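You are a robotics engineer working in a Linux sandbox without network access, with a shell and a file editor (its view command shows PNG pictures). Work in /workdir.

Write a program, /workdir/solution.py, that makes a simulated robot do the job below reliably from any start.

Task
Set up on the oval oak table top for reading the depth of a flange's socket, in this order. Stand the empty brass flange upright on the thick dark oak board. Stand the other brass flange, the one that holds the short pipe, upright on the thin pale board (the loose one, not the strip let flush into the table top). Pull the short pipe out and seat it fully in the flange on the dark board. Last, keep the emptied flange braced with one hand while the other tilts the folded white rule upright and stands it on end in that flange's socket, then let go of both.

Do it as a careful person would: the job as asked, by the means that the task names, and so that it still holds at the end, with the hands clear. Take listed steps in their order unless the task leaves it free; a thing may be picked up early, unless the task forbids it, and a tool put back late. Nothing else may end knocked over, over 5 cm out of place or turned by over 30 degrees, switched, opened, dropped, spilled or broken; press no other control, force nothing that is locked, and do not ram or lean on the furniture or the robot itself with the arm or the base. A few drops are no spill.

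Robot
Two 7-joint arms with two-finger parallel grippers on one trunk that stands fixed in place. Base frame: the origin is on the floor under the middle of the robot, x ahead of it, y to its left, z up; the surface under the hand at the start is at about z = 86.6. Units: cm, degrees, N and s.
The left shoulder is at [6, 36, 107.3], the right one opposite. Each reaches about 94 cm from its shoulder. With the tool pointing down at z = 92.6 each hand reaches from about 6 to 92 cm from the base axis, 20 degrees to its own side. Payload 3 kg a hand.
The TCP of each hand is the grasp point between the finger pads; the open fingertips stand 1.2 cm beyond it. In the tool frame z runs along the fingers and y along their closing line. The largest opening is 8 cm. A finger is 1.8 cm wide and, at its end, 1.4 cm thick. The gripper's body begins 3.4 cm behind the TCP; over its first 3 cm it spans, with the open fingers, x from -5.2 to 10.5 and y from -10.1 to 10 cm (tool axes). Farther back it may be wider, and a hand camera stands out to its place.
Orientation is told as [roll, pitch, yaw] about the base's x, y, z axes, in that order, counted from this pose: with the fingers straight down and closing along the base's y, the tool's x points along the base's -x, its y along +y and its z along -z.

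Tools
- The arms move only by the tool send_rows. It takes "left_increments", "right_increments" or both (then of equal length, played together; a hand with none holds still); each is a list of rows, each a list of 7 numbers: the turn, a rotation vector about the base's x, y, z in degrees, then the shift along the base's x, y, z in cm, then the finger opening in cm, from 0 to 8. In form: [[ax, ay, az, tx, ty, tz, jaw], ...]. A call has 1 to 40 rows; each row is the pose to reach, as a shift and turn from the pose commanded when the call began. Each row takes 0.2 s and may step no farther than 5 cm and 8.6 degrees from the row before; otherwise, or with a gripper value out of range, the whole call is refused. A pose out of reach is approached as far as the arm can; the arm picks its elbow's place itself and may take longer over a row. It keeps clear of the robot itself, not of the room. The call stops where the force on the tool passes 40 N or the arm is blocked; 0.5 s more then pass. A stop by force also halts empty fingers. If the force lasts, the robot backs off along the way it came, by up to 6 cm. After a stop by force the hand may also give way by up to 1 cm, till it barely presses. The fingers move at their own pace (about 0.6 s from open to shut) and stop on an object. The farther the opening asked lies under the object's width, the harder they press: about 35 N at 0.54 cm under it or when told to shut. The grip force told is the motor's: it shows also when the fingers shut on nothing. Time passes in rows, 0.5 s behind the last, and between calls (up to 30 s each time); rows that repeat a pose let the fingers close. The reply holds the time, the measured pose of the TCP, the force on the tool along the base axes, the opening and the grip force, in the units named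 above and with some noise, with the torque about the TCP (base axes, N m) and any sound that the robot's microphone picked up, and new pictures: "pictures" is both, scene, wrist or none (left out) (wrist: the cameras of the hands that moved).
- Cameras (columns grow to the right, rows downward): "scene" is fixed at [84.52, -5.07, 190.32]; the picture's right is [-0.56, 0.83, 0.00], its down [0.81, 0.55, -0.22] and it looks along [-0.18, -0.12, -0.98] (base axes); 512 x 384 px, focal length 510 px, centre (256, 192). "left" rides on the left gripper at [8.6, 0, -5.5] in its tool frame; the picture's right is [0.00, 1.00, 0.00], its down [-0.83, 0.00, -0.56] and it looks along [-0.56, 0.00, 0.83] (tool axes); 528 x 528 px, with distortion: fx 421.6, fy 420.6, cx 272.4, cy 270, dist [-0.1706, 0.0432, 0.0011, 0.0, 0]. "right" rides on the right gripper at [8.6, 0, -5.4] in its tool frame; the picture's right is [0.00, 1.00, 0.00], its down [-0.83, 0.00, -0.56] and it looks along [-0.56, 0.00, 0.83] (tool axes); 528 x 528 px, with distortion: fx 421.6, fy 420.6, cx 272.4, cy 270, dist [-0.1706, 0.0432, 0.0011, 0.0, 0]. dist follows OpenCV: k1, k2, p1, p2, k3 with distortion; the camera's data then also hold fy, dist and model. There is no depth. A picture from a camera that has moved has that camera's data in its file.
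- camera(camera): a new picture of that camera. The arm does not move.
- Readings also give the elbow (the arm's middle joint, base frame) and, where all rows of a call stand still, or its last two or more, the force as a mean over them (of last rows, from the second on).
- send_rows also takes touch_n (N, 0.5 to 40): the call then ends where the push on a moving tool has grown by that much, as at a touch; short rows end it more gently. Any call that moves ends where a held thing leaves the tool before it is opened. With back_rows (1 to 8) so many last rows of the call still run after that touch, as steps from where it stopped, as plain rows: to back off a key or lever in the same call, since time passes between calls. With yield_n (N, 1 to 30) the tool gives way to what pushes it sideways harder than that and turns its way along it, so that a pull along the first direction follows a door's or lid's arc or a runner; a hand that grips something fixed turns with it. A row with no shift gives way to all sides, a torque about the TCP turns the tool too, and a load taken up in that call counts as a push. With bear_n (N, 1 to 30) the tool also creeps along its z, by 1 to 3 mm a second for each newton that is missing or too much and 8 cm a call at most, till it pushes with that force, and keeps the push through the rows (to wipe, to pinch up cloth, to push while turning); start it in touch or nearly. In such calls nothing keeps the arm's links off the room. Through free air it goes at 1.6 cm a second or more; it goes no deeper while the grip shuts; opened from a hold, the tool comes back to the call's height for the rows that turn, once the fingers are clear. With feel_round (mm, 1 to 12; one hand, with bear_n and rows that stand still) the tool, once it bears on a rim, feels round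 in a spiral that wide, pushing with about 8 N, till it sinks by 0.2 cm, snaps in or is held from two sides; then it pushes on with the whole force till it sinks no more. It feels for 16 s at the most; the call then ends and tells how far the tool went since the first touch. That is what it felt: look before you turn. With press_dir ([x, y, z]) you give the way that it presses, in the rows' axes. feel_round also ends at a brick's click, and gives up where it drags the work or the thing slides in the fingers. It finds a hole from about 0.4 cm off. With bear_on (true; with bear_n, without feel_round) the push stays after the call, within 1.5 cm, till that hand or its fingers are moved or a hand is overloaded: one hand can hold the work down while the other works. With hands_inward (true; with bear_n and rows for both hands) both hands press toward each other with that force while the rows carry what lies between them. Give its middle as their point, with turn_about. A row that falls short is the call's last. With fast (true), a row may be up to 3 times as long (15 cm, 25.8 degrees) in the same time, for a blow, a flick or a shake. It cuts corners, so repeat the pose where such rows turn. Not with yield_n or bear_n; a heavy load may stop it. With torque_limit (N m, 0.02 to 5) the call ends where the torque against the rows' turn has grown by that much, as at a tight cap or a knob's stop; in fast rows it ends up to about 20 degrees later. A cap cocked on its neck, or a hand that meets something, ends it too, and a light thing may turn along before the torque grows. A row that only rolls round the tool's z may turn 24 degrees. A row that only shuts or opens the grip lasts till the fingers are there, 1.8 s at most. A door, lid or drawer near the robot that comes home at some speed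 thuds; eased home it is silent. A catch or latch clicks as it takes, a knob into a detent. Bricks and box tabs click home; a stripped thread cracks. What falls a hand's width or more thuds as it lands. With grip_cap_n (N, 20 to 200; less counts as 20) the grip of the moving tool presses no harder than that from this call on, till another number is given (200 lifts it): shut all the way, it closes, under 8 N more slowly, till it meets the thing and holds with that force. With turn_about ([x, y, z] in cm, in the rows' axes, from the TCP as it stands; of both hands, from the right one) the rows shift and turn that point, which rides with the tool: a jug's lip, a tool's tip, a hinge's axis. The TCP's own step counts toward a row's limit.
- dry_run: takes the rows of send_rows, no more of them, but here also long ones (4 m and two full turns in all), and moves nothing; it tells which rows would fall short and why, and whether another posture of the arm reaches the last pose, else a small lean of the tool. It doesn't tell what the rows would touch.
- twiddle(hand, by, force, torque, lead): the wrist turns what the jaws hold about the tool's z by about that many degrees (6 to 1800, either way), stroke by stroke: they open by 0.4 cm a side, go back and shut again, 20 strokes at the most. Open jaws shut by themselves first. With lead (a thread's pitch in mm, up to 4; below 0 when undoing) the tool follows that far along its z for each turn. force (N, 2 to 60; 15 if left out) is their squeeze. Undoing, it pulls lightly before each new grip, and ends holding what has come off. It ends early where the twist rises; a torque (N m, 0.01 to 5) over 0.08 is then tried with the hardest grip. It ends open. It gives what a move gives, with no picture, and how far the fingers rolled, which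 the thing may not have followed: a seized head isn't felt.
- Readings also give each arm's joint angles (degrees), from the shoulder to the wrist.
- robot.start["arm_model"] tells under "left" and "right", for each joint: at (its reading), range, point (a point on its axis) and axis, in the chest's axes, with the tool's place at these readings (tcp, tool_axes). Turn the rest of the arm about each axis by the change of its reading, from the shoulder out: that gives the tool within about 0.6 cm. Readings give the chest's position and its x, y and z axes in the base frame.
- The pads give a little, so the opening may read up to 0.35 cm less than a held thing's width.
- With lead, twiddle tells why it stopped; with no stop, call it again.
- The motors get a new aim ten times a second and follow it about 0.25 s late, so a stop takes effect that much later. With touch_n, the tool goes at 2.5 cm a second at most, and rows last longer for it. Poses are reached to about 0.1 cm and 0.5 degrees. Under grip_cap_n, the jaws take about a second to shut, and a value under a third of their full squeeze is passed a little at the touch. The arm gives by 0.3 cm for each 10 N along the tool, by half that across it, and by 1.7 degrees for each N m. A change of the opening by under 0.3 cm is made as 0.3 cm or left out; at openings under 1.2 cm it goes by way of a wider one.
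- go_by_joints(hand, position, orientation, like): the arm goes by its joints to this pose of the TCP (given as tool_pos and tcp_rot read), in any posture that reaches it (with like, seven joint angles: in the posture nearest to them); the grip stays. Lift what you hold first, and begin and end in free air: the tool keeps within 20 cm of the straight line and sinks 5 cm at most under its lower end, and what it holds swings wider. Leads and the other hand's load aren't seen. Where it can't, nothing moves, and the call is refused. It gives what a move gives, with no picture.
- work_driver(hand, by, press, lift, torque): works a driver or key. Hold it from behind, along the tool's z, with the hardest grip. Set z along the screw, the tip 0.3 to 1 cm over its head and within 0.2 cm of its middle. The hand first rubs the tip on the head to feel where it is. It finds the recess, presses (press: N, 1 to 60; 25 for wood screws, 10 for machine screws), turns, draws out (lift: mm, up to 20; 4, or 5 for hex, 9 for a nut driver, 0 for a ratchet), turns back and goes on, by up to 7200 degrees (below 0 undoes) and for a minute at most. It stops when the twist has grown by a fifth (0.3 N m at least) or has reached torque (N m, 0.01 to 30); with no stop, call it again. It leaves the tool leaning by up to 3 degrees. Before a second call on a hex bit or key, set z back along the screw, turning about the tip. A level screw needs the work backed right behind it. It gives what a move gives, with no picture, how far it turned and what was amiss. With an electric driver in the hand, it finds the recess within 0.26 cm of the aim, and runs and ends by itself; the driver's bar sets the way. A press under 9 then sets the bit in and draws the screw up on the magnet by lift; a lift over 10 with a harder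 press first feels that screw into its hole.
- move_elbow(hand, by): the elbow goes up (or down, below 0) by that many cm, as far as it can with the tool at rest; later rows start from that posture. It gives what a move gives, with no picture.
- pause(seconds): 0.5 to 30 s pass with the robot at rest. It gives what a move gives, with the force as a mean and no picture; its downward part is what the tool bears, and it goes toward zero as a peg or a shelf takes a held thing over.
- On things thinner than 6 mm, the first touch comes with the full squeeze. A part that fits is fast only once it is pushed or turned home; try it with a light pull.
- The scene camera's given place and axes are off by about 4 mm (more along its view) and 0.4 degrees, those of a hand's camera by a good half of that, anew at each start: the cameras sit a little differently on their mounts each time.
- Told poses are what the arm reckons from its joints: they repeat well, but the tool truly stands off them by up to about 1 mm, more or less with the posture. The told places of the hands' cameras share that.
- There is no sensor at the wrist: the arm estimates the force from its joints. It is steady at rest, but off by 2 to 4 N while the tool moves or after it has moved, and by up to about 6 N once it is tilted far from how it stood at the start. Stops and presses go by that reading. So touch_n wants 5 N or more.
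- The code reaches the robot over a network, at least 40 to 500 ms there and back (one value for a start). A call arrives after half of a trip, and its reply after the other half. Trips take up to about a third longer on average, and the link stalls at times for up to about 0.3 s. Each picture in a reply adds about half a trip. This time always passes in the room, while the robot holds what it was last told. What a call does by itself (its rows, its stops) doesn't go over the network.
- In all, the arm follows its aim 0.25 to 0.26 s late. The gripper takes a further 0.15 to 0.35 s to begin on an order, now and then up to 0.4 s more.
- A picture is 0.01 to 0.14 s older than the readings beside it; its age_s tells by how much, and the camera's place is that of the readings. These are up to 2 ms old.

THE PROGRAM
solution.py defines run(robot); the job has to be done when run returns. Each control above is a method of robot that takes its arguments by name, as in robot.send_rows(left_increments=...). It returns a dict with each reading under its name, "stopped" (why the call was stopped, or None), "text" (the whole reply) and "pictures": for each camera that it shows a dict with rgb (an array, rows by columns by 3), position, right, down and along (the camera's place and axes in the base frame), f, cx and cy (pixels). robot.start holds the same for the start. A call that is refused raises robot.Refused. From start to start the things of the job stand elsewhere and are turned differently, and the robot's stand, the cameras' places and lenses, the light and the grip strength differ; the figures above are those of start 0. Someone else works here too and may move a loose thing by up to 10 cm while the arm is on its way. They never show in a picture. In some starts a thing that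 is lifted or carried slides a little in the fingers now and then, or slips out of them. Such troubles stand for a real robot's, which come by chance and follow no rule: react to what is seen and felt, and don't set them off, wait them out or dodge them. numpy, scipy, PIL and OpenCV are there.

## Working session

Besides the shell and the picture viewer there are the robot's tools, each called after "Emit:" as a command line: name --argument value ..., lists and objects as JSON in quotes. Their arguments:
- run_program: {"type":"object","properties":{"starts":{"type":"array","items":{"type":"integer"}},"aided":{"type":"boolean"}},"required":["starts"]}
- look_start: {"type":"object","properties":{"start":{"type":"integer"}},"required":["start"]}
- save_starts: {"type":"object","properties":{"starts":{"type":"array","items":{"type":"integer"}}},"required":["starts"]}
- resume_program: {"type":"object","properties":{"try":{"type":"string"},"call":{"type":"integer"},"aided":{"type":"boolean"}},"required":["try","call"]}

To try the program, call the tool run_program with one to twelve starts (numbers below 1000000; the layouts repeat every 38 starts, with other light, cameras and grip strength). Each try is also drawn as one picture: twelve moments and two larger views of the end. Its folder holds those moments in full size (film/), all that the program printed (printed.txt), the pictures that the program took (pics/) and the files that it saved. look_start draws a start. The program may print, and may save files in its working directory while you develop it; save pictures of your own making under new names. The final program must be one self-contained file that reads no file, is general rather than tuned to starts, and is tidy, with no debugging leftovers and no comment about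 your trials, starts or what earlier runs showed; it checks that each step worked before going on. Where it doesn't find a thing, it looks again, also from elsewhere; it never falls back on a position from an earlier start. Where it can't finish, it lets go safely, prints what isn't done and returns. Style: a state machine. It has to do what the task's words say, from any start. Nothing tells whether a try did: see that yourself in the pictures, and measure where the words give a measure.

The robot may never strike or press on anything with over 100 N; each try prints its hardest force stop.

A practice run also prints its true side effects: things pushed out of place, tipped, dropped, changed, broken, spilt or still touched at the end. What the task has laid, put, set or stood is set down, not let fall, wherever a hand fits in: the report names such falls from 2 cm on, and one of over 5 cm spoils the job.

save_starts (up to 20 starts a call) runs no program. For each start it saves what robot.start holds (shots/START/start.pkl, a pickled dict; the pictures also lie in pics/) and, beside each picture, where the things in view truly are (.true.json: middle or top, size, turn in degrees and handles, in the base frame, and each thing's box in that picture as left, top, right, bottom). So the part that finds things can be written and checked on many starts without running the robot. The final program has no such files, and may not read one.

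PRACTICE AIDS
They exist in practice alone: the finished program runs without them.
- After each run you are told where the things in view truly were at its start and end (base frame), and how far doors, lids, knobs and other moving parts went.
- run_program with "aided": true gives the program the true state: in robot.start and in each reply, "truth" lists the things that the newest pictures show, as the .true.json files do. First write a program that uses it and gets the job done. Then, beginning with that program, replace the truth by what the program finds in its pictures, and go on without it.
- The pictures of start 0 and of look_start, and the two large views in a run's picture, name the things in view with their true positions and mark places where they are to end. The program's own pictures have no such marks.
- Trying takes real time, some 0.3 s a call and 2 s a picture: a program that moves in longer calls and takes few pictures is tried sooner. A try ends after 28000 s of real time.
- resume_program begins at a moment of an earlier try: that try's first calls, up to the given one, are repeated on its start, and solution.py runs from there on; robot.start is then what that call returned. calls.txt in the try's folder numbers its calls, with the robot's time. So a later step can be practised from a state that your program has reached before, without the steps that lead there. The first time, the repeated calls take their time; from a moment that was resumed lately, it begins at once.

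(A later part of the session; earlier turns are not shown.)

Emit:
run_program --starts '[2013,2014,2015,2016,2017,2018,2019,2020,2021,2022,2023,2024]'

```text
start 2013: the program ran to its end; ended at 245 s after 110 calls; force stops 0; side effects: none; picture: runs/040_start2013/film.png
truly, at the start (base frame, cm): spare flange middle [82.9, -21.9, 93.6], turned 132.0 degrees; dark oak sample middle [75.7, -38.0, 92.3], turned -133.0 degrees; pipe flange middle [87.5, 0.0, 93.6], turned -105.0 degrees; thin test board middle [64.3, -4.9, 91.0], turned -45.0 degrees; short pipe middle [87.5, 0.0, 97.1], turned -125.0 degrees; spare flange socket top [82.9, -21.9, 91.2], turned 120.0 degrees; folding rule middle [63.8, -18.5, 92.1], turned -135.0 degrees; flange socket top [87.5, 0.0, 91.3], turned -135.0 degrees; wireless charger middle [75.3, 12.0, 88.5], turned -143.0 degrees; foam mounting pad middle [75.2, 12.0, 87.2], turned -143.0 degrees; paint brush middle [59.0, 47.0, 86.8], turned 45.0 degrees
truly, at the end (base frame, cm): spare flange middle [75.7, -38.2, 97.4], turned 132.0 degrees; dark oak sample middle [75.7, -38.0, 92.3], turned -133.0 degrees; pipe flange middle [64.5, -5.2, 94.8], turned -106.0 degrees; thin test board middle [64.3, -4.9, 91.0], turned -45.0 degrees; short pipe middle [75.6, -38.2, 100.9], turned -125.0 degrees; folding rule middle [64.6, -5.1, 104.2], turned -151.0 degrees; flange socket top [64.5, -5.2, 92.5], turned -135.0 degrees; wireless charger middle [75.3, 12.0, 88.5], turned -143.0 degrees; foam mounting pad middle [75.2, 12.0, 87.2], turned -143.0 degrees; paint brush middle [59.0, 47.0, 86.8], turned 45.0 degrees
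All four steps are done.

start 2014: the program ran to its end; ended at 314 s after 138 calls; force stops 0; side effects: none; picture: runs/040_start2014/film.png
truly, at the start (base frame, cm): spare flange middle [72.8, -19.1, 93.6], turned -135.0 degrees; dark oak sample middle [80.7, -34.6, 92.3], turned 142.0 degrees; pipe flange middle [84.0, -3.5, 93.6], turned -105.0 degrees; thin test board middle [60.8, -8.5, 91.0], turned -45.0 degrees; short pipe middle [84.0, -3.5, 97.1], turned -125.0 degrees; spare flange socket top [72.8, -19.1, 91.2], turned -147.0 degrees; folding rule middle [58.7, -28.2, 92.1], turned -32.0 degrees; flange socket top [84.0, -3.5, 91.3], turned -135.0 degrees; wireless charger middle [71.7, 8.4, 88.5], turned -143.0 degrees; foam mounting pad middle [71.6, 8.5, 87.2], turned -143.0 degrees
truly, at the end (base frame, cm): spare flange middle [80.7, -34.6, 97.4], turned -135.0 degrees; dark oak sample middle [80.7, -34.6, 92.3], turned 142.0 degrees; pipe flange middle [60.8, -8.5, 94.8], turned -105.0 degrees; thin test board middle [60.8, -8.5, 91.0], turned -45.0 degrees; short pipe middle [80.7, -34.6, 100.9], turned -123.0 degrees; spare flange socket top [80.7, -34.6, 95.0], turned -147.0 degrees; folding rule middle [61.0, -8.6, 104.2], turned -150.0 degrees; flange socket top [60.8, -8.5, 92.5], turned -135.0 degrees; paint brush middle [55.5, 43.5, 86.8], turned 45.0 degrees; wireless charger middle [71.7, 8.4, 88.5], turned -143.0 degrees; foam mounting pad middle [71.6, 8.5, 87.2], turned -143.0 degrees; felt waxing block middle [50.2, 50.2, 87.8], turned -141.0 degrees
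grasp: the empty flange is not where it was
lift: the right hand stopped in row 10 (right hand): the held thing left the tool; the commanded pose is now the measured one
All four steps are done.

start 2015: the program ran to its end; ended at 325 s after 147 calls; force stops 0; side effects: none; picture: runs/040_start2015/film.png
truly, at the start (base frame, cm): spare flange middle [72.8, -19.1, 93.6], turned -135.0 degrees; dark oak sample middle [80.2, -39.2, 92.3], turned -12.0 degrees; pipe flange middle [84.0, -3.5, 93.6], turned -105.0 degrees; thin test board middle [60.8, -8.5, 91.0], turned -45.0 degrees; short pipe middle [84.0, -3.5, 97.1], turned -125.0 degrees; spare flange socket top [72.8, -19.1, 91.2], turned -147.0 degrees; folding rule middle [62.1, -22.8, 92.1], turned -43.0 degrees; flange socket top [84.0, -3.5, 91.3], turned -135.0 degrees; wireless charger middle [71.7, 8.4, 88.5], turned -143.0 degrees; foam mounting pad middle [71.6, 8.5, 87.2], turned -143.0 degrees
truly, at the end (base frame, cm): spare flange middle [80.2, -39.3, 97.4], turned -136.0 degrees; dark oak sample middle [80.2, -39.2, 92.3], turned -12.0 degrees; pipe flange middle [60.8, -8.5, 94.8], turned -104.0 degrees; thin test board middle [60.8, -8.5, 91.0], turned -45.0 degrees; short pipe middle [80.3, -39.2, 100.9], turned -124.0 degrees; spare flange socket top [80.2, -39.3, 95.0], turned -148.0 degrees; folding rule middle [60.8, -8.5, 104.2], turned -152.0 degrees; flange socket top [60.8, -8.5, 92.5], turned -134.0 degrees; wireless charger middle [71.7, 8.4, 88.5], turned -143.0 degrees; foam mounting pad middle [71.6, 8.5, 87.2], turned -143.0 degrees
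lift: the folded rule has slipped
All four steps are done.

start 2016: the program ran to its end; ended at 346 s after 143 calls; force stops 0; side effects: none; picture: runs/040_start2016/film.png
truly, at the start (base frame, cm): spare flange middle [72.8, -19.1, 93.6], turned -135.0 degrees; dark oak sample middle [84.3, -33.4, 92.3], turned -19.0 degrees; pipe flange middle [84.0, -3.5, 93.6], turned -105.0 degrees; thin test board middle [60.8, -8.5, 91.0], turned -45.0 degrees; short pipe middle [84.0, -3.5, 97.1], turned -125.0 degrees; spare flange socket top [72.8, -19.1, 91.2], turned -147.0 degrees; folding rule middle [57.2, -20.9, 92.1], turned 131.0 degrees; flange socket top [84.0, -3.5, 91.3], turned -135.0 degrees; wireless charger middle [71.7, 8.4, 88.5], turned -143.0 degrees; foam mounting pad middle [71.6, 8.5, 87.2], turned -143.0 degrees
truly, at the end (base frame, cm): spare flange middle [84.4, -33.5, 97.4], turned -136.0 degrees; dark oak sample middle [84.3, -33.4, 92.3], turned -19.0 degrees; pipe flange middle [60.5, -8.4, 94.8], turned -106.0 degrees; thin test board middle [60.8, -8.5, 91.0], turned -45.0 degrees; short pipe middle [84.5, -33.5, 100.9], turned -125.0 degrees; spare flange socket top [84.4, -33.5, 95.0], turned -148.0 degrees; folding rule middle [60.6, -8.3, 104.2], turned -158.0 degrees; flange socket top [60.5, -8.4, 92.5], turned -136.0 degrees; paint brush middle [55.5, 43.5, 86.8], turned 45.0 degrees; wireless charger middle [71.7, 8.4, 88.5], turned -143.0 degrees; foam mounting pad middle [71.6, 8.5, 87.2], turned -143.0 degrees
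carry: the right hand stopped in row 8 (right hand): the held thing left the tool; the commanded pose is now the measured one
All four steps are done.

start 2017: the program ran to its end; ended at 346 s after 148 calls; force stops 0; side effects: none; picture: runs/040_start2017/film.png
truly, at the start (base frame, cm): spare flange middle [76.4, -22.6, 93.6], turned -135.0 degrees; dark oak sample middle [85.8, -41.5, 92.3], turned -150.0 degrees; pipe flange middle [87.6, -7.0, 93.6], turned -105.0 degrees; thin test board middle [64.3, -12.0, 91.0], turned -45.0 degrees; short pipe middle [87.6, -7.0, 97.1], turned -125.0 degrees; spare flange socket top [76.4, -22.6, 91.2], turned -147.0 degrees; folding rule middle [59.6, -21.1, 92.1], turned 145.0 degrees; flange socket top [87.6, -7.0, 91.3], turned -135.0 degrees; wireless charger middle [75.3, 4.9, 88.5], turned -143.0 degrees; foam mounting pad middle [75.2, 5.0, 87.2], turned -143.0 degrees; paint brush middle [59.0, 40.0, 86.8], turned 45.0 degrees; plywood cover plate middle [89.9, 2.8, 90.1], turned -143.0 degrees
truly, at the end (base frame, cm): spare flange middle [85.8, -41.7, 97.4], turned -134.0 degrees; dark oak sample middle [85.8, -41.5, 92.3], turned -150.0 degrees; pipe flange middle [64.3, -12.1, 94.8], turned -105.0 degrees; thin test board middle [64.3, -12.0, 91.0], turned -45.0 degrees; short pipe middle [85.9, -41.6, 100.9], turned -127.0 degrees; spare flange socket top [85.8, -41.7, 95.0], turned -146.0 degrees; folding rule middle [64.5, -12.1, 104.2], turned -152.0 degrees; flange socket top [64.3, -12.1, 92.5], turned -135.0 degrees; paint brush middle [59.0, 40.0, 86.8], turned 45.0 degrees
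carry: the right hand stopped in row 5 (right hand): the held thing left the tool; the commanded pose is now the measured one
carry: the right hand stopped in row 14 (right hand): the held thing left the tool; the commanded pose is now the measured one
All four steps are done.

start 2018: the program ran to its end; ended at 240 s after 110 calls; force stops 0; side effects: none; picture: runs/040_start2018/film.png
truly, at the start (base frame, cm): spare flange middle [94.2, -24.2, 93.6], turned -164.0 degrees; dark oak sample middle [74.5, -38.7, 92.3], turned -46.0 degrees; pipe flange middle [87.5, 0.0, 93.6], turned -105.0 degrees; thin test board middle [64.4, -4.9, 91.0], turned -45.0 degrees; short pipe middle [87.5, 0.0, 97.1], turned -125.0 degrees; spare flange socket top [94.2, -24.2, 91.2], turned -176.0 degrees; folding rule middle [60.7, -18.2, 92.1], turned -77.0 degrees; flange socket top [87.5, 0.0, 91.3], turned -135.0 degrees; wireless charger middle [75.3, 12.0, 88.5], turned -143.0 degrees; foam mounting pad middle [75.2, 12.0, 87.2], turned -143.0 degrees
truly, at the end (base frame, cm): spare flange middle [74.5, -38.8, 97.4], turned -165.0 degrees; dark oak sample middle [74.5, -38.7, 92.3], turned -46.0 degrees; pipe flange middle [65.4, -5.5, 94.8], turned -72.0 degrees; thin test board middle [64.4, -4.9, 91.0], turned -45.0 degrees; short pipe middle [74.6, -38.8, 100.9], turned -92.0 degrees; spare flange socket top [74.5, -38.8, 95.0], turned -177.0 degrees; folding rule middle [65.5, -5.5, 104.2], turned 31.0 degrees; flange socket top [65.4, -5.5, 92.5], turned -102.0 degrees; wireless charger middle [75.3, 12.0, 88.5], turned -143.0 degrees; foam mounting pad middle [75.2, 12.0, 87.2], turned -143.0 degrees; paint brush middle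 [59.0, 47.0, 86.8], turned 45.0 degrees
All four steps are done.

start 2019: the program ran to its end; ended at 296 s after 130 calls; force stops 0; side effects: none; picture: runs/040_start2019/film.png
truly, at the start (base frame, cm): spare flange middle [76.4, -15.5, 93.6], turned -135.0 degrees; dark oak sample middle [85.6, -33.4, 92.3], turned 50.0 degrees; pipe flange middle [87.5, 0.0, 93.6], turned -105.0 degrees; thin test board middle [64.3, -4.9, 91.0], turned -45.0 degrees; short pipe middle [87.5, 0.0, 97.1], turned -125.0 degrees; spare flange socket top [76.4, -15.5, 91.2], turned -147.0 degrees; folding rule middle [60.0, -15.1, 92.1], turned -27.0 degrees; flange socket top [87.5, 0.0, 91.3], turned -135.0 degrees; wireless charger middle [75.3, 12.0, 88.5], turned -143.0 degrees; foam mounting pad middle [75.2, 12.0, 87.2], turned -143.0 degrees
truly, at the end (base frame, cm): spare flange middle [85.8, -33.6, 97.4], turned -135.0 degrees; dark oak sample middle [85.6, -33.4, 92.3], turned 50.0 degrees; pipe flange middle [64.2, -5.0, 94.8], turned -102.0 degrees; thin test board middle [64.3, -4.9, 91.0], turned -45.0 degrees; short pipe middle [85.8, -33.6, 100.9], turned -128.0 degrees; spare flange socket top [85.8, -33.6, 95.0], turned -147.0 degrees; folding rule middle [64.1, -4.8, 104.2], turned -154.0 degrees; flange socket top [64.2, -5.0, 92.5], turned -132.0 degrees; wireless charger middle [75.3, 12.0, 88.5], turned -143.0 degrees; foam mounting pad middle [75.2, 12.0, 87.2], turned -143.0 degrees
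lift: the right hand stopped in row 4 (right hand): the held thing left the tool; the commanded pose is now the measured one
All four steps are done.

start 2020: the program ran to its end; ended at 349 s after 147 calls; force stops 0; side effects: none; picture: runs/040_start2020/film.png
truly, at the start (base frame, cm): spare flange middle [72.8, -19.1, 93.6], turned -135.0 degrees; dark oak sample middle [76.4, -36.8, 92.3], turned -45.0 degrees; pipe flange middle [84.0, -3.5, 93.6], turned -105.0 degrees; thin test board middle [60.8, -8.5, 91.0], turned -45.0 degrees; short pipe middle [84.0, -3.5, 97.1], turned -125.0 degrees; spare flange socket top [72.8, -19.1, 91.2], turned -147.0 degrees; folding rule middle [57.1, -19.9, 92.1], turned 138.0 degrees; flange socket top [84.0, -3.5, 91.3], turned -135.0 degrees; wireless charger middle [71.7, 8.4, 88.5], turned -143.0 degrees; foam mounting pad middle [71.6, 8.5, 87.2], turned -143.0 degrees; paint brush middle [55.5, 43.5, 86.8], turned 45.0 degrees
truly, at the end (base frame, cm): spare flange middle [76.5, -36.9, 97.4], turned -136.0 degrees; dark oak sample middle [76.4, -36.8, 92.3], turned -45.0 degrees; pipe flange middle [60.7, -8.5, 94.8], turned -104.0 degrees; thin test board middle [60.8, -8.5, 91.0], turned -45.0 degrees; short pipe middle [76.5, -36.9, 100.9], turned -127.0 degrees; spare flange socket top [76.5, -36.9, 95.0], turned -148.0 degrees; folding rule middle [60.8, -8.2, 104.2], turned 25.0 degrees; flange socket top [60.7, -8.5, 92.5], turned -134.0 degrees; paint brush middle [55.5, 43.5, 86.8], turned 45.0 degrees; wireless charger middle [71.7, 8.4, 88.5], turned -143.0 degrees; foam mounting pad middle [71.6, 8.5, 87.2], turned -143.0 degrees
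carry: the right hand stopped in row 15 (right hand): the held thing left the tool; the commanded pose is now the measured one
carry: the right hand stopped in row 4 (right hand): the held thing left the tool; the commanded pose is now the measured one
All four steps are done.

start 2021: the program ran to its end; ended at 222 s after 105 calls; force stops 0; side effects: none; picture: runs/040_start2021/film.png
truly, at the start (base frame, cm): spare flange middle [76.4, -15.6, 93.6], turned -135.0 degrees; dark oak sample middle [76.4, -41.2, 92.3], turned 133.0 degrees; pipe flange middle [87.5, 0.0, 93.6], turned -105.0 degrees; thin test board middle [64.3, -4.9, 91.0], turned -45.0 degrees; short pipe middle [87.5, 0.0, 97.1], turned -125.0 degrees; spare flange socket top [76.4, -15.6, 91.2], turned -147.0 degrees; folding rule middle [69.2, -32.8, 92.1], turned 55.0 degrees; flange socket top [87.5, 0.0, 91.3], turned -135.0 degrees
truly, at the end (base frame, cm): spare flange middle [76.6, -41.4, 97.4], turned -135.0 degrees; dark oak sample middle [76.4, -41.2, 92.3], turned 133.0 degrees; pipe flange middle [64.3, -5.0, 94.8], turned -106.0 degrees; thin test board middle [64.3, -5.0, 91.0], turned -45.0 degrees; short pipe middle [76.5, -41.4, 100.9], turned -126.0 degrees; folding rule middle [64.4, -5.1, 104.2], turned -152.0 degrees; flange socket top [64.3, -5.0, 92.5], turned -135.0 degrees; wireless charger middle [75.3, 12.0, 88.5], turned -143.0 degrees; foam mounting pad middle [75.2, 12.0, 87.2], turned -143.0 degrees; paint brush middle [59.0, 47.0, 86.8], turned 45.0 degrees
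All four steps are done.

start 2022: the program ran to its end; ended at 266 s after 105 calls; force stops 0; side effects: none; picture: runs/040_start2022/film.png
truly, at the start (base frame, cm): spare flange middle [72.8, -19.1, 93.6], turned -135.0 degrees; dark oak sample middle [82.5, -37.5, 92.3], turned -85.0 degrees; pipe flange middle [84.0, -3.5, 93.6], turned -105.0 degrees; thin test board middle [60.8, -8.5, 91.0], turned -45.0 degrees; short pipe middle [84.0, -3.5, 97.1], turned -125.0 degrees; spare flange socket top [72.8, -19.1, 91.2], turned -147.0 degrees; folding rule middle [59.1, -27.2, 92.1], turned 139.0 degrees; flange socket top [84.0, -3.5, 91.3], turned -135.0 degrees; wireless charger middle [71.7, 8.4, 88.5], turned -143.0 degrees; foam mounting pad middle [71.6, 8.5, 87.2], turned -143.0 degrees
truly, at the end (base frame, cm): spare flange middle [82.6, -37.5, 97.4], turned -135.0 degrees; dark oak sample middle [82.5, -37.5, 92.3], turned -85.0 degrees; pipe flange middle [60.8, -8.5, 94.8], turned -106.0 degrees; thin test board middle [60.8, -8.5, 91.0], turned -45.0 degrees; short pipe middle [82.6, -37.5, 100.9], turned -125.0 degrees; spare flange socket top [82.6, -37.5, 95.0], turned -147.0 degrees; folding rule middle [60.9, -8.5, 104.2], turned -151.0 degrees; flange socket top [60.8, -8.5, 92.5], turned -135.0 degrees; paint brush middle [55.5, 43.5, 86.8], turned 45.0 degrees; wireless charger middle [71.7, 8.4, 88.5], turned -143.0 degrees; foam mounting pad middle [71.6, 8.5, 87.2], turned -143.0 degrees
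All four steps are done.

start 2023: the program ran to its end; ended at 267 s after 123 calls; force stops 0; side effects: none; picture: runs/040_start2023/film.png
truly, at the start (base frame, cm): spare flange middle [76.4, -15.6, 93.6], turned -135.0 degrees; dark oak sample middle [87.9, -31.7, 92.3], turned -16.0 degrees; pipe flange middle [87.5, 0.0, 93.6], turned -105.0 degrees; thin test board middle [64.3, -4.9, 91.0], turned -45.0 degrees; short pipe middle [87.5, 0.0, 97.1], turned -125.0 degrees; spare flange socket top [76.4, -15.6, 91.2], turned -147.0 degrees; folding rule middle [61.0, -20.4, 92.1], turned 144.0 degrees; flange socket top [87.5, 0.0, 91.3], turned -135.0 degrees; wireless charger middle [75.3, 12.0, 88.5], turned -143.0 degrees; foam mounting pad middle [75.2, 12.0, 87.2], turned -143.0 degrees; plywood cover plate middle [89.9, 9.9, 90.1], turned -143.0 degrees
truly, at the end (base frame, cm): spare flange middle [88.2, -31.9, 97.4], turned -128.0 degrees; dark oak sample middle [87.9, -31.7, 92.3], turned -16.0 degrees; pipe flange middle [64.4, -5.0, 94.8], turned -108.0 degrees; thin test board middle [64.3, -5.0, 91.0], turned -45.0 degrees; short pipe middle [88.3, -31.9, 100.9], turned -123.0 degrees; spare flange socket top [88.2, -31.9, 95.0], turned -140.0 degrees; folding rule middle [64.4, -5.1, 104.2], turned -155.0 degrees; flange socket top [64.4, -5.0, 92.5], turned -138.0 degrees; wireless charger middle [75.3, 12.0, 88.5], turned -143.0 degrees; foam mounting pad middle [75.2, 12.0, 87.2], turned -143.0 degrees
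lift: the right hand stopped in row 9 (right hand): the held thing left the tool; the commanded pose is now the measured one
All four steps are done.

start 2024: the program ran to its end; ended at 246 s after 112 calls; force stops 0; side effects: none; picture: runs/040_start2024/film.png
truly, at the start (base frame, cm): spare flange middle [76.4, -22.6, 93.6], turned -135.0 degrees; dark oak sample middle [94.8, -32.9, 92.3], turned -144.0 degrees; pipe flange middle [87.6, -7.0, 93.6], turned -105.0 degrees; thin test board middle [64.3, -12.0, 91.0], turned -45.0 degrees; short pipe middle [87.6, -7.0, 97.1], turned -125.0 degrees; spare flange socket top [76.4, -22.6, 91.2], turned -147.0 degrees; folding rule middle [66.9, -37.6, 92.1], turned 176.0 degrees; flange socket top [87.6, -7.0, 91.3], turned -135.0 degrees; wireless charger middle [75.3, 4.9, 88.5], turned -143.0 degrees; foam mounting pad middle [75.2, 5.0, 87.2], turned -143.0 degrees
truly, at the end (base frame, cm): spare flange middle [94.9, -33.1, 97.4], turned -135.0 degrees; dark oak sample middle [94.8, -32.9, 92.3], turned -144.0 degrees; pipe flange middle [64.4, -12.1, 94.8], turned -105.0 degrees; thin test board middle [64.4, -12.0, 91.0], turned -45.0 degrees; short pipe middle [94.9, -33.1, 100.9], turned -125.0 degrees; spare flange socket top [94.9, -33.1, 95.0], turned -147.0 degrees; folding rule middle [64.4, -12.0, 104.2], turned -151.0 degrees; flange socket top [64.4, -12.1, 92.5], turned -135.0 degrees; paint brush middle [59.0, 40.0, 86.8], turned 45.0 degrees; felt waxing block middle [53.7, 46.7, 87.8], turned -141.0 degrees; sponge middle [37.8, 43.5, 87.6]
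All four steps are done.
```

Emit:
run_program --starts '[2025,2026,2027,2028,2029,2030,2031,2032,2033,2034,2035,2036]'

```text
start 2025: the program ran to its end; ended at 250 s after 111 calls; force stops 0; side effects: none; picture: runs/041_start2025/film.png
truly, at the start (base frame, cm): spare flange middle [76.4, -22.6, 93.6], turned -135.0 degrees; dark oak sample middle [78.3, -46.8, 92.3], turned 168.0 degrees; pipe flange middle [87.5, -7.0, 93.6], turned -105.0 degrees; thin test board middle [64.3, -12.0, 91.0], turned -45.0 degrees; short pipe middle [87.5, -7.0, 97.1], turned -125.0 degrees; spare flange socket top [76.4, -22.6, 91.2], turned -147.0 degrees; folding rule middle [60.9, -28.1, 92.1], turned 161.0 degrees; flange socket top [87.5, -7.0, 91.3], turned -135.0 degrees; wireless charger middle [75.3, 4.9, 88.5], turned -143.0 degrees; foam mounting pad middle [75.2, 4.9, 87.2], turned -143.0 degrees
truly, at the end (base frame, cm): spare flange middle [78.4, -46.9, 97.4], turned -135.0 degrees; dark oak sample middle [78.3, -46.8, 92.3], turned 168.0 degrees; pipe flange middle [64.4, -12.0, 94.8], turned -106.0 degrees; thin test board middle [64.3, -12.0, 91.0], turned -45.0 degrees; short pipe middle [78.4, -47.0, 100.9], turned -126.0 degrees; spare flange socket top [78.4, -46.9, 95.0], turned -147.0 degrees; folding rule middle [64.4, -12.1, 104.2], turned -150.0 degrees; flange socket top [64.4, -12.0, 92.5], turned -135.0 degrees; paint brush middle [59.0, 40.0, 86.8], turned 45.0 degrees
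All four steps are done.

start 2026: the program ran to its end; ended at 240 s after 109 calls; force stops 0; side effects: none; picture: runs/041_start2026/film.png
truly, at the start (base frame, cm): spare flange middle [72.8, -19.1, 93.6], turned -135.0 degrees; dark oak sample middle [82.8, -37.2, 92.3], turned 19.0 degrees; pipe flange middle [84.0, -3.5, 93.6], turned -105.0 degrees; thin test board middle [60.8, -8.5, 91.0], turned -45.0 degrees; short pipe middle [84.0, -3.5, 97.1], turned -125.0 degrees; spare flange socket top [72.8, -19.1, 91.2], turned -147.0 degrees; folding rule middle [57.1, -21.8, 92.1], turned -35.0 degrees; wireless charger middle [71.7, 8.4, 88.5], turned -143.0 degrees; foam mounting pad middle [71.6, 8.5, 87.2], turned -143.0 degrees; plywood cover plate middle [86.3, 6.4, 90.1], turned -143.0 degrees; paint brush middle [55.5, 43.5, 86.8], turned 45.0 degrees
truly, at the end (base frame, cm): spare flange middle [82.9, -37.3, 97.4], turned -135.0 degrees; dark oak sample middle [82.8, -37.2, 92.3], turned 19.0 degrees; pipe flange middle [60.7, -8.3, 94.8], turned -105.0 degrees; thin test board middle [60.8, -8.5, 91.0], turned -45.0 degrees; short pipe middle [82.9, -37.3, 100.9], turned -124.0 degrees; spare flange socket top [82.9, -37.3, 95.0], turned -147.0 degrees; folding rule middle [60.7, -8.1, 104.2], turned -152.0 degrees; flange socket top [60.7, -8.3, 92.5], turned -135.0 degrees; wireless charger middle [71.7, 8.4, 88.5], turned -143.0 degrees; foam mounting pad middle [71.6, 8.5, 87.2], turned -143.0 degrees
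All four steps are done.

start 2027: the program ran to its end; ended at 245 s after 110 calls; force stops 0; side effects: none; picture: runs/041_start2027/film.png
truly, at the start (base frame, cm): spare flange middle [91.2, -28.8, 93.6], turned -128.0 degrees; dark oak sample middle [78.5, -45.2, 92.3], turned 112.0 degrees; pipe flange middle [87.6, -7.0, 93.6], turned -105.0 degrees; thin test board middle [64.3, -12.0, 91.0], turned -45.0 degrees; short pipe middle [87.6, -7.0, 97.1], turned -125.0 degrees; spare flange socket top [91.2, -28.8, 91.2], turned -140.0 degrees; folding rule middle [64.9, -32.8, 92.1], turned 85.0 degrees; flange socket top [87.6, -7.0, 91.3], turned -135.0 degrees; wireless charger middle [75.3, 4.9, 88.5], turned -143.0 degrees; foam mounting pad middle [75.2, 5.0, 87.2], turned -143.0 degrees; paint brush middle [59.0, 40.0, 86.8], turned 45.0 degrees
truly, at the end (base frame, cm): spare flange middle [78.6, -45.5, 97.4], turned -128.0 degrees; dark oak sample middle [78.5, -45.2, 92.3], turned 112.0 degrees; pipe flange middle [64.2, -11.9, 94.8], turned -106.0 degrees; thin test board middle [64.3, -12.0, 91.0], turned -45.0 degrees; short pipe middle [78.6, -45.5, 100.9], turned -125.0 degrees; spare flange socket top [78.6, -45.5, 95.0], turned -140.0 degrees; folding rule middle [64.2, -11.9, 104.2], turned -156.0 degrees; flange socket top [64.2, -11.9, 92.5], turned -135.0 degrees; paint brush middle [59.0, 40.0, 86.8], turned 45.0 degrees
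All four steps are done.

start 2028: the program ran to its end; ended at 221 s after 107 calls; force stops 0; side effects: none; picture: runs/041_start2028/film.png
truly, at the start (base frame, cm): spare flange middle [72.8, -19.1, 93.6], turned -135.0 degrees; dark oak sample middle [85.1, -34.1, 92.3], turned -8.0 degrees; pipe flange middle [84.0, -3.5, 93.6], turned -105.0 degrees; thin test board middle [60.8, -8.5, 91.0], turned -45.0 degrees; short pipe middle [84.0, -3.5, 97.1], turned -125.0 degrees; spare flange socket top [72.8, -19.1, 91.2], turned -147.0 degrees; folding rule middle [61.1, -27.4, 92.1], turned 4.0 degrees; flange socket top [84.0, -3.5, 91.3], turned -135.0 degrees
truly, at the end (base frame, cm): spare flange middle [85.3, -34.1, 97.4], turned -136.0 degrees; dark oak sample middle [85.1, -34.1, 92.3], turned -8.0 degrees; pipe flange middle [60.7, -8.5, 94.8], turned -106.0 degrees; thin test board middle [60.8, -8.5, 91.0], turned -45.0 degrees; short pipe middle [85.3, -34.1, 100.9], turned -126.0 degrees; spare flange socket top [85.3, -34.1, 95.0], turned -148.0 degrees; folding rule middle [60.8, -8.5, 104.2], turned -154.0 degrees; flange socket top [60.7, -8.5, 92.5], turned -136.0 degrees; paint brush middle [55.5, 43.5, 86.8], turned 45.0 degrees; wireless charger middle [71.7, 8.4, 88.5], turned -143.0 degrees; foam mounting pad middle [71.6, 8.5, 87.2], turned -143.0 degrees
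All four steps are done.

start 2029: the program ran to its end; ended at 243 s after 107 calls; force stops 0; side effects: none; picture: runs/041_start2029/film.png
truly, at the start (base frame, cm): spare flange middle [76.4, -15.6, 93.6], turned -135.0 degrees; dark oak sample middle [85.4, -34.6, 92.3], turned -138.0 degrees; pipe flange middle [87.5, 0.0, 93.6], turned -105.0 degrees; thin test board middle [64.3, -4.9, 91.0], turned -45.0 degrees; short pipe middle [87.5, 0.0, 97.1], turned -125.0 degrees; spare flange socket top [76.4, -15.6, 91.2], turned -147.0 degrees; folding rule middle [66.3, -19.2, 92.1], turned 134.0 degrees; flange socket top [87.5, 0.0, 91.3], turned -135.0 degrees; wireless charger middle [75.3, 12.0, 88.5], turned -143.0 degrees; foam mounting pad middle [75.2, 12.0, 87.2], turned -143.0 degrees
truly, at the end (base frame, cm): spare flange middle [85.6, -34.7, 97.4], turned -134.0 degrees; dark oak sample middle [85.4, -34.6, 92.3], turned -138.0 degrees; pipe flange middle [64.2, -4.9, 94.8], turned -105.0 degrees; thin test board middle [64.3, -5.0, 91.0], turned -45.0 degrees; short pipe middle [85.6, -34.7, 100.9], turned -125.0 degrees; spare flange socket top [85.6, -34.7, 95.0], turned -146.0 degrees; folding rule middle [64.2, -4.8, 104.2], turned -155.0 degrees; flange socket top [64.2, -4.9, 92.5], turned -135.0 degrees; wireless charger middle [75.3, 12.0, 88.5], turned -143.0 degrees; foam mounting pad middle [75.2, 12.0, 87.2], turned -143.0 degrees; paint brush middle [59.0, 47.0, 86.8], turned 45.0 degrees
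All four steps are done.

start 2030: the program ran to its end; ended at 244 s after 109 calls; force stops 0; side effects: none; picture: runs/041_start2030/film.png
truly, at the start (base frame, cm): spare flange middle [72.8, -19.1, 93.6], turned -135.0 degrees; dark oak sample middle [86.8, -34.1, 92.3], turned -36.0 degrees; pipe flange middle [84.0, -3.5, 93.6], turned -105.0 degrees; thin test board middle [60.8, -8.5, 91.0], turned -45.0 degrees; short pipe middle [84.0, -3.5, 97.1], turned -125.0 degrees; spare flange socket top [72.8, -19.1, 91.2], turned -147.0 degrees; folding rule middle [57.0, -22.7, 92.1], turned -33.0 degrees; flange socket top [84.0, -3.5, 91.3], turned -135.0 degrees; wireless charger middle [71.7, 8.4, 88.5], turned -143.0 degrees; foam mounting pad middle [71.6, 8.5, 87.2], turned -143.0 degrees; plywood cover plate middle [86.3, 6.4, 90.1], turned -143.0 degrees; paint brush middle [55.5, 43.5, 86.8], turned 45.0 degrees
truly, at the end (base frame, cm): spare flange middle [87.1, -34.3, 97.4], turned -135.0 degrees; dark oak sample middle [86.8, -34.1, 92.3], turned -36.0 degrees; pipe flange middle [60.8, -8.5, 94.8], turned -106.0 degrees; thin test board middle [60.8, -8.5, 91.0], turned -45.0 degrees; short pipe middle [87.1, -34.3, 100.9], turned -125.0 degrees; spare flange socket top [87.1, -34.3, 95.0], turned -147.0 degrees; folding rule middle [60.8, -8.4, 104.2], turned -154.0 degrees; flange socket top [60.8, -8.5, 92.5], turned -135.0 degrees; paint brush middle [55.5, 43.5, 86.8], turned 45.0 degrees; wireless charger middle [71.7, 8.4, 88.5], turned -143.0 degrees; foam mounting pad middle [71.6, 8.5, 87.2], turned -143.0 degrees
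All four steps are done.

start 2031: the program ran to its end; ended at 323 s after 159 calls; force stops 0; side effects: none; picture: runs/041_start2031/film.png
truly, at the start (base frame, cm): spare flange middle [72.8, -19.1, 93.6], turned -135.0 degrees; dark oak sample middle [90.1, -31.0, 92.3], turned -18.0 degrees; pipe flange middle [84.0, -3.5, 93.6], turned -105.0 degrees; thin test board middle [60.8, -8.5, 91.0], turned -45.0 degrees; short pipe middle [84.0, -3.5, 97.1], turned -125.0 degrees; spare flange socket top [72.8, -19.1, 91.2], turned -147.0 degrees; folding rule middle [57.7, -24.6, 92.1], turned -76.0 degrees; flange socket top [84.0, -3.5, 91.3], turned -135.0 degrees; wireless charger middle [71.7, 8.4, 88.5], turned -143.0 degrees; foam mounting pad middle [71.6, 8.5, 87.2], turned -143.0 degrees; plywood cover plate middle [86.3, 6.4, 90.1], turned -143.0 degrees
truly, at the end (base frame, cm): spare flange middle [90.3, -31.0, 97.4], turned -132.0 degrees; dark oak sample middle [90.1, -31.0, 92.3], turned -18.0 degrees; pipe flange middle [60.8, -8.5, 94.8], turned -105.0 degrees; thin test board middle [60.8, -8.5, 91.0], turned -45.0 degrees; short pipe middle [90.4, -31.1, 100.9], turned -128.0 degrees; spare flange socket top [90.3, -31.0, 95.0], turned -144.0 degrees; folding rule middle [60.8, -8.5, 104.2], turned -153.0 degrees; flange socket top [60.8, -8.5, 92.5], turned -135.0 degrees; paint brush middle [55.5, 43.5, 86.8], turned 45.0 degrees; wireless charger middle [71.7, 8.4, 88.5], turned -143.0 degrees; foam mounting pad middle [71.6, 8.5, 87.2], turned -143.0 degrees
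grasp: the empty flange is not where it was
carry: the right hand stopped in row 4 (right hand): the held thing left the tool; the commanded pose is now the measured one
lift: the right hand stopped in row 11 (right hand): the held thing left the tool; the commanded pose is now the measured one
All four steps are done.

start 2032: the program ran to its end; ended at 298 s after 119 calls; force stops 0; side effects: none; picture: runs/041_start2032/film.png
truly, at the start (base frame, cm): spare flange middle [72.8, -19.1, 93.6], turned -135.0 degrees; dark oak sample middle [85.0, -30.3, 92.3], turned -60.0 degrees; pipe flange middle [84.0, -3.5, 93.6], turned -105.0 degrees; thin test board middle [60.8, -8.5, 91.0], turned -45.0 degrees; short pipe middle [84.0, -3.5, 97.1], turned -125.0 degrees; spare flange socket top [72.8, -19.1, 91.2], turned -147.0 degrees; folding rule middle [62.1, -28.3, 92.1], turned -174.0 degrees; flange socket top [84.0, -3.5, 91.3], turned -135.0 degrees; wireless charger middle [71.7, 8.4, 88.5], turned -143.0 degrees; foam mounting pad middle [71.6, 8.5, 87.2], turned -143.0 degrees; plywood cover plate middle [86.3, 6.4, 90.1], turned -143.0 degrees
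truly, at the end (base frame, cm): spare flange middle [85.1, -30.4, 97.4], turned -136.0 degrees; dark oak sample middle [85.0, -30.3, 92.3], turned -60.0 degrees; pipe flange middle [60.8, -8.5, 94.8], turned -106.0 degrees; thin test board middle [60.8, -8.5, 91.0], turned -45.0 degrees; short pipe middle [85.1, -30.5, 100.9], turned -125.0 degrees; spare flange socket top [85.1, -30.4, 95.0], turned -148.0 degrees; folding rule middle [60.8, -8.6, 104.2], turned -153.0 degrees; flange socket top [60.8, -8.5, 92.5], turned -135.0 degrees; wireless charger middle [71.7, 8.4, 88.5], turned -143.0 degrees; foam mounting pad middle [71.6, 8.5, 87.2], turned -143.0 degrees
grasp: the empty flange is not where it was
All four steps are done.

start 2033: the program ran to its end; ended at 228 s after 109 calls; force stops 0; side effects: none; picture: runs/041_start2033/film.png
truly, at the start (base frame, cm): spare flange middle [72.8, -19.1, 93.6], turned -135.0 degrees; dark oak sample middle [83.4, -34.7, 92.3], turned -35.0 degrees; pipe flange middle [84.0, -3.5, 93.6], turned -105.0 degrees; thin test board middle [60.8, -8.5, 91.0], turned -45.0 degrees; short pipe middle [84.0, -3.5, 97.1], turned -125.0 degrees; spare flange socket top [72.8, -19.1, 91.2], turned -147.0 degrees; folding rule middle [59.3, -24.7, 92.1], turned -47.0 degrees; flange socket top [84.0, -3.5, 91.3], turned -135.0 degrees; wireless charger middle [71.7, 8.4, 88.5], turned -143.0 degrees; foam mounting pad middle [71.6, 8.5, 87.2], turned -143.0 degrees
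truly, at the end (base frame, cm): spare flange middle [83.5, -34.9, 97.4], turned -135.0 degrees; dark oak sample middle [83.4, -34.7, 92.3], turned -35.0 degrees; pipe flange middle [60.7, -8.5, 94.8], turned -105.0 degrees; thin test board middle [60.8, -8.5, 91.0], turned -45.0 degrees; short pipe middle [83.5, -35.0, 100.9], turned -125.0 degrees; spare flange socket top [83.5, -34.9, 95.0], turned -147.0 degrees; folding rule middle [60.9, -8.5, 104.2], turned -153.0 degrees; flange socket top [60.7, -8.5, 92.5], turned -135.0 degrees; paint brush middle [55.5, 43.5, 86.8], turned 45.0 degrees; wireless charger middle [71.7, 8.4, 88.5], turned -143.0 degrees; foam mounting pad middle [71.6, 8.5, 87.2], turned -143.0 degrees; felt waxing block middle [50.2, 50.2, 87.8], turned -141.0 degrees
All four steps are done.

start 2034: the program ran to its end; ended at 252 s after 119 calls; force stops 0; side effects: none; picture: runs/041_start2034/film.png
truly, at the start (base frame, cm): spare flange middle [72.8, -19.1, 93.6], turned -135.0 degrees; dark oak sample middle [89.8, -32.1, 92.3], turned -57.0 degrees; pipe flange middle [84.0, -3.5, 93.6], turned -105.0 degrees; thin test board middle [60.8, -8.5, 91.0], turned -45.0 degrees; short pipe middle [84.0, -3.5, 97.1], turned -125.0 degrees; spare flange socket top [72.8, -19.1, 91.2], turned -147.0 degrees; folding rule middle [58.8, -28.1, 92.1], turned -71.0 degrees; flange socket top [84.0, -3.5, 91.3], turned -135.0 degrees; wireless charger middle [71.7, 8.4, 88.5], turned -143.0 degrees; foam mounting pad middle [71.6, 8.5, 87.2], turned -143.0 degrees
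truly, at the end (base frame, cm): spare flange middle [90.1, -32.2, 97.4], turned -139.0 degrees; dark oak sample middle [89.8, -32.1, 92.3], turned -57.0 degrees; pipe flange middle [60.7, -8.4, 94.8], turned -105.0 degrees; thin test board middle [60.8, -8.5, 91.0], turned -45.0 degrees; short pipe middle [90.2, -32.2, 100.9], turned -128.0 degrees; spare flange socket top [90.1, -32.2, 95.0], turned -151.0 degrees; folding rule middle [60.8, -8.4, 104.2], turned -154.0 degrees; flange socket top [60.7, -8.4, 92.5], turned -135.0 degrees; wireless charger middle [71.7, 8.4, 88.5], turned -143.0 degrees; foam mounting pad middle [71.6, 8.5, 87.2], turned -143.0 degrees
approach: the empty flange is not where it was
All four steps are done.

start 2035: the program ran to its end; ended at 270 s after 124 calls; force stops 0; side effects: none; picture: runs/041_start2035/film.png
truly, at the start (base frame, cm): spare flange middle [91.2, -26.6, 93.6], turned 114.0 degrees; dark oak sample middle [76.3, -40.2, 92.3], turned -124.0 degrees; pipe flange middle [87.5, 0.0, 93.6], turned -105.0 degrees; thin test board middle [64.3, -4.9, 91.0], turned -45.0 degrees; short pipe middle [87.5, 0.0, 97.1], turned -125.0 degrees; spare flange socket top [91.2, -26.6, 91.2], turned 102.0 degrees; folding rule middle [67.9, -30.6, 92.1], turned 35.0 degrees; flange socket top [87.5, 0.0, 91.3], turned -135.0 degrees; wireless charger middle [75.3, 12.0, 88.5], turned -143.0 degrees; foam mounting pad middle [75.2, 12.0, 87.2], turned -143.0 degrees
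truly, at the end (base frame, cm): spare flange middle [76.4, -40.3, 97.4], turned 115.0 degrees; dark oak sample middle [76.3, -40.2, 92.3], turned -124.0 degrees; pipe flange middle [64.4, -5.0, 94.8], turned -106.0 degrees; thin test board middle [64.3, -5.0, 91.0], turned -45.0 degrees; short pipe middle [76.3, -40.4, 100.9], turned -125.0 degrees; spare flange socket top [76.4, -40.3, 95.0], turned 103.0 degrees; folding rule middle [64.3, -4.9, 104.2], turned -152.0 degrees; flange socket top [64.4, -5.0, 92.5], turned -135.0 degrees; wireless charger middle [75.3, 12.0, 88.5], turned -143.0 degrees; foam mounting pad middle [75.2, 12.0, 87.2], turned -143.0 degrees; paint brush middle [59.0, 47.0, 86.8], turned 45.0 degrees
grasp: the empty flange is not where it was
All four steps are done.

start 2036: the program ran to its end; ended at 287 s after 137 calls; force stops 0; side effects: none; picture: runs/041_start2036/film.png
truly, at the start (base frame, cm): spare flange middle [72.8, -19.1, 93.6], turned -135.0 degrees; dark oak sample middle [88.1, -33.4, 92.3], turned 21.0 degrees; pipe flange middle [84.0, -3.5, 93.6], turned -105.0 degrees; thin test board middle [60.8, -8.5, 91.0], turned -45.0 degrees; short pipe middle [84.0, -3.5, 97.1], turned -125.0 degrees; spare flange socket top [72.8, -19.1, 91.2], turned -147.0 degrees; folding rule middle [59.0, -22.1, 92.1], turned 119.0 degrees; flange socket top [84.0, -3.5, 91.3], turned -135.0 degrees
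truly, at the end (base frame, cm): spare flange middle [88.3, -33.5, 97.4], turned -140.0 degrees; dark oak sample middle [88.1, -33.4, 92.3], turned 21.0 degrees; pipe flange middle [60.7, -8.4, 94.8], turned -105.0 degrees; thin test board middle [60.8, -8.5, 91.0], turned -45.0 degrees; short pipe middle [88.3, -33.5, 100.9], turned -125.0 degrees; spare flange socket top [88.3, -33.5, 95.0], turned -152.0 degrees; folding rule middle [60.7, -8.3, 104.2], turned -155.0 degrees; flange socket top [60.7, -8.4, 92.5], turned -135.0 degrees; wireless charger middle [71.7, 8.4, 88.5], turned -143.0 degrees; foam mounting pad middle [71.6, 8.5, 87.2], turned -143.0 degrees
carry: the right hand stopped in row 4 (right hand): the held thing left the tool; the commanded pose is now the measured one
grasp: the empty flange is not where it was
All four steps are done.
```

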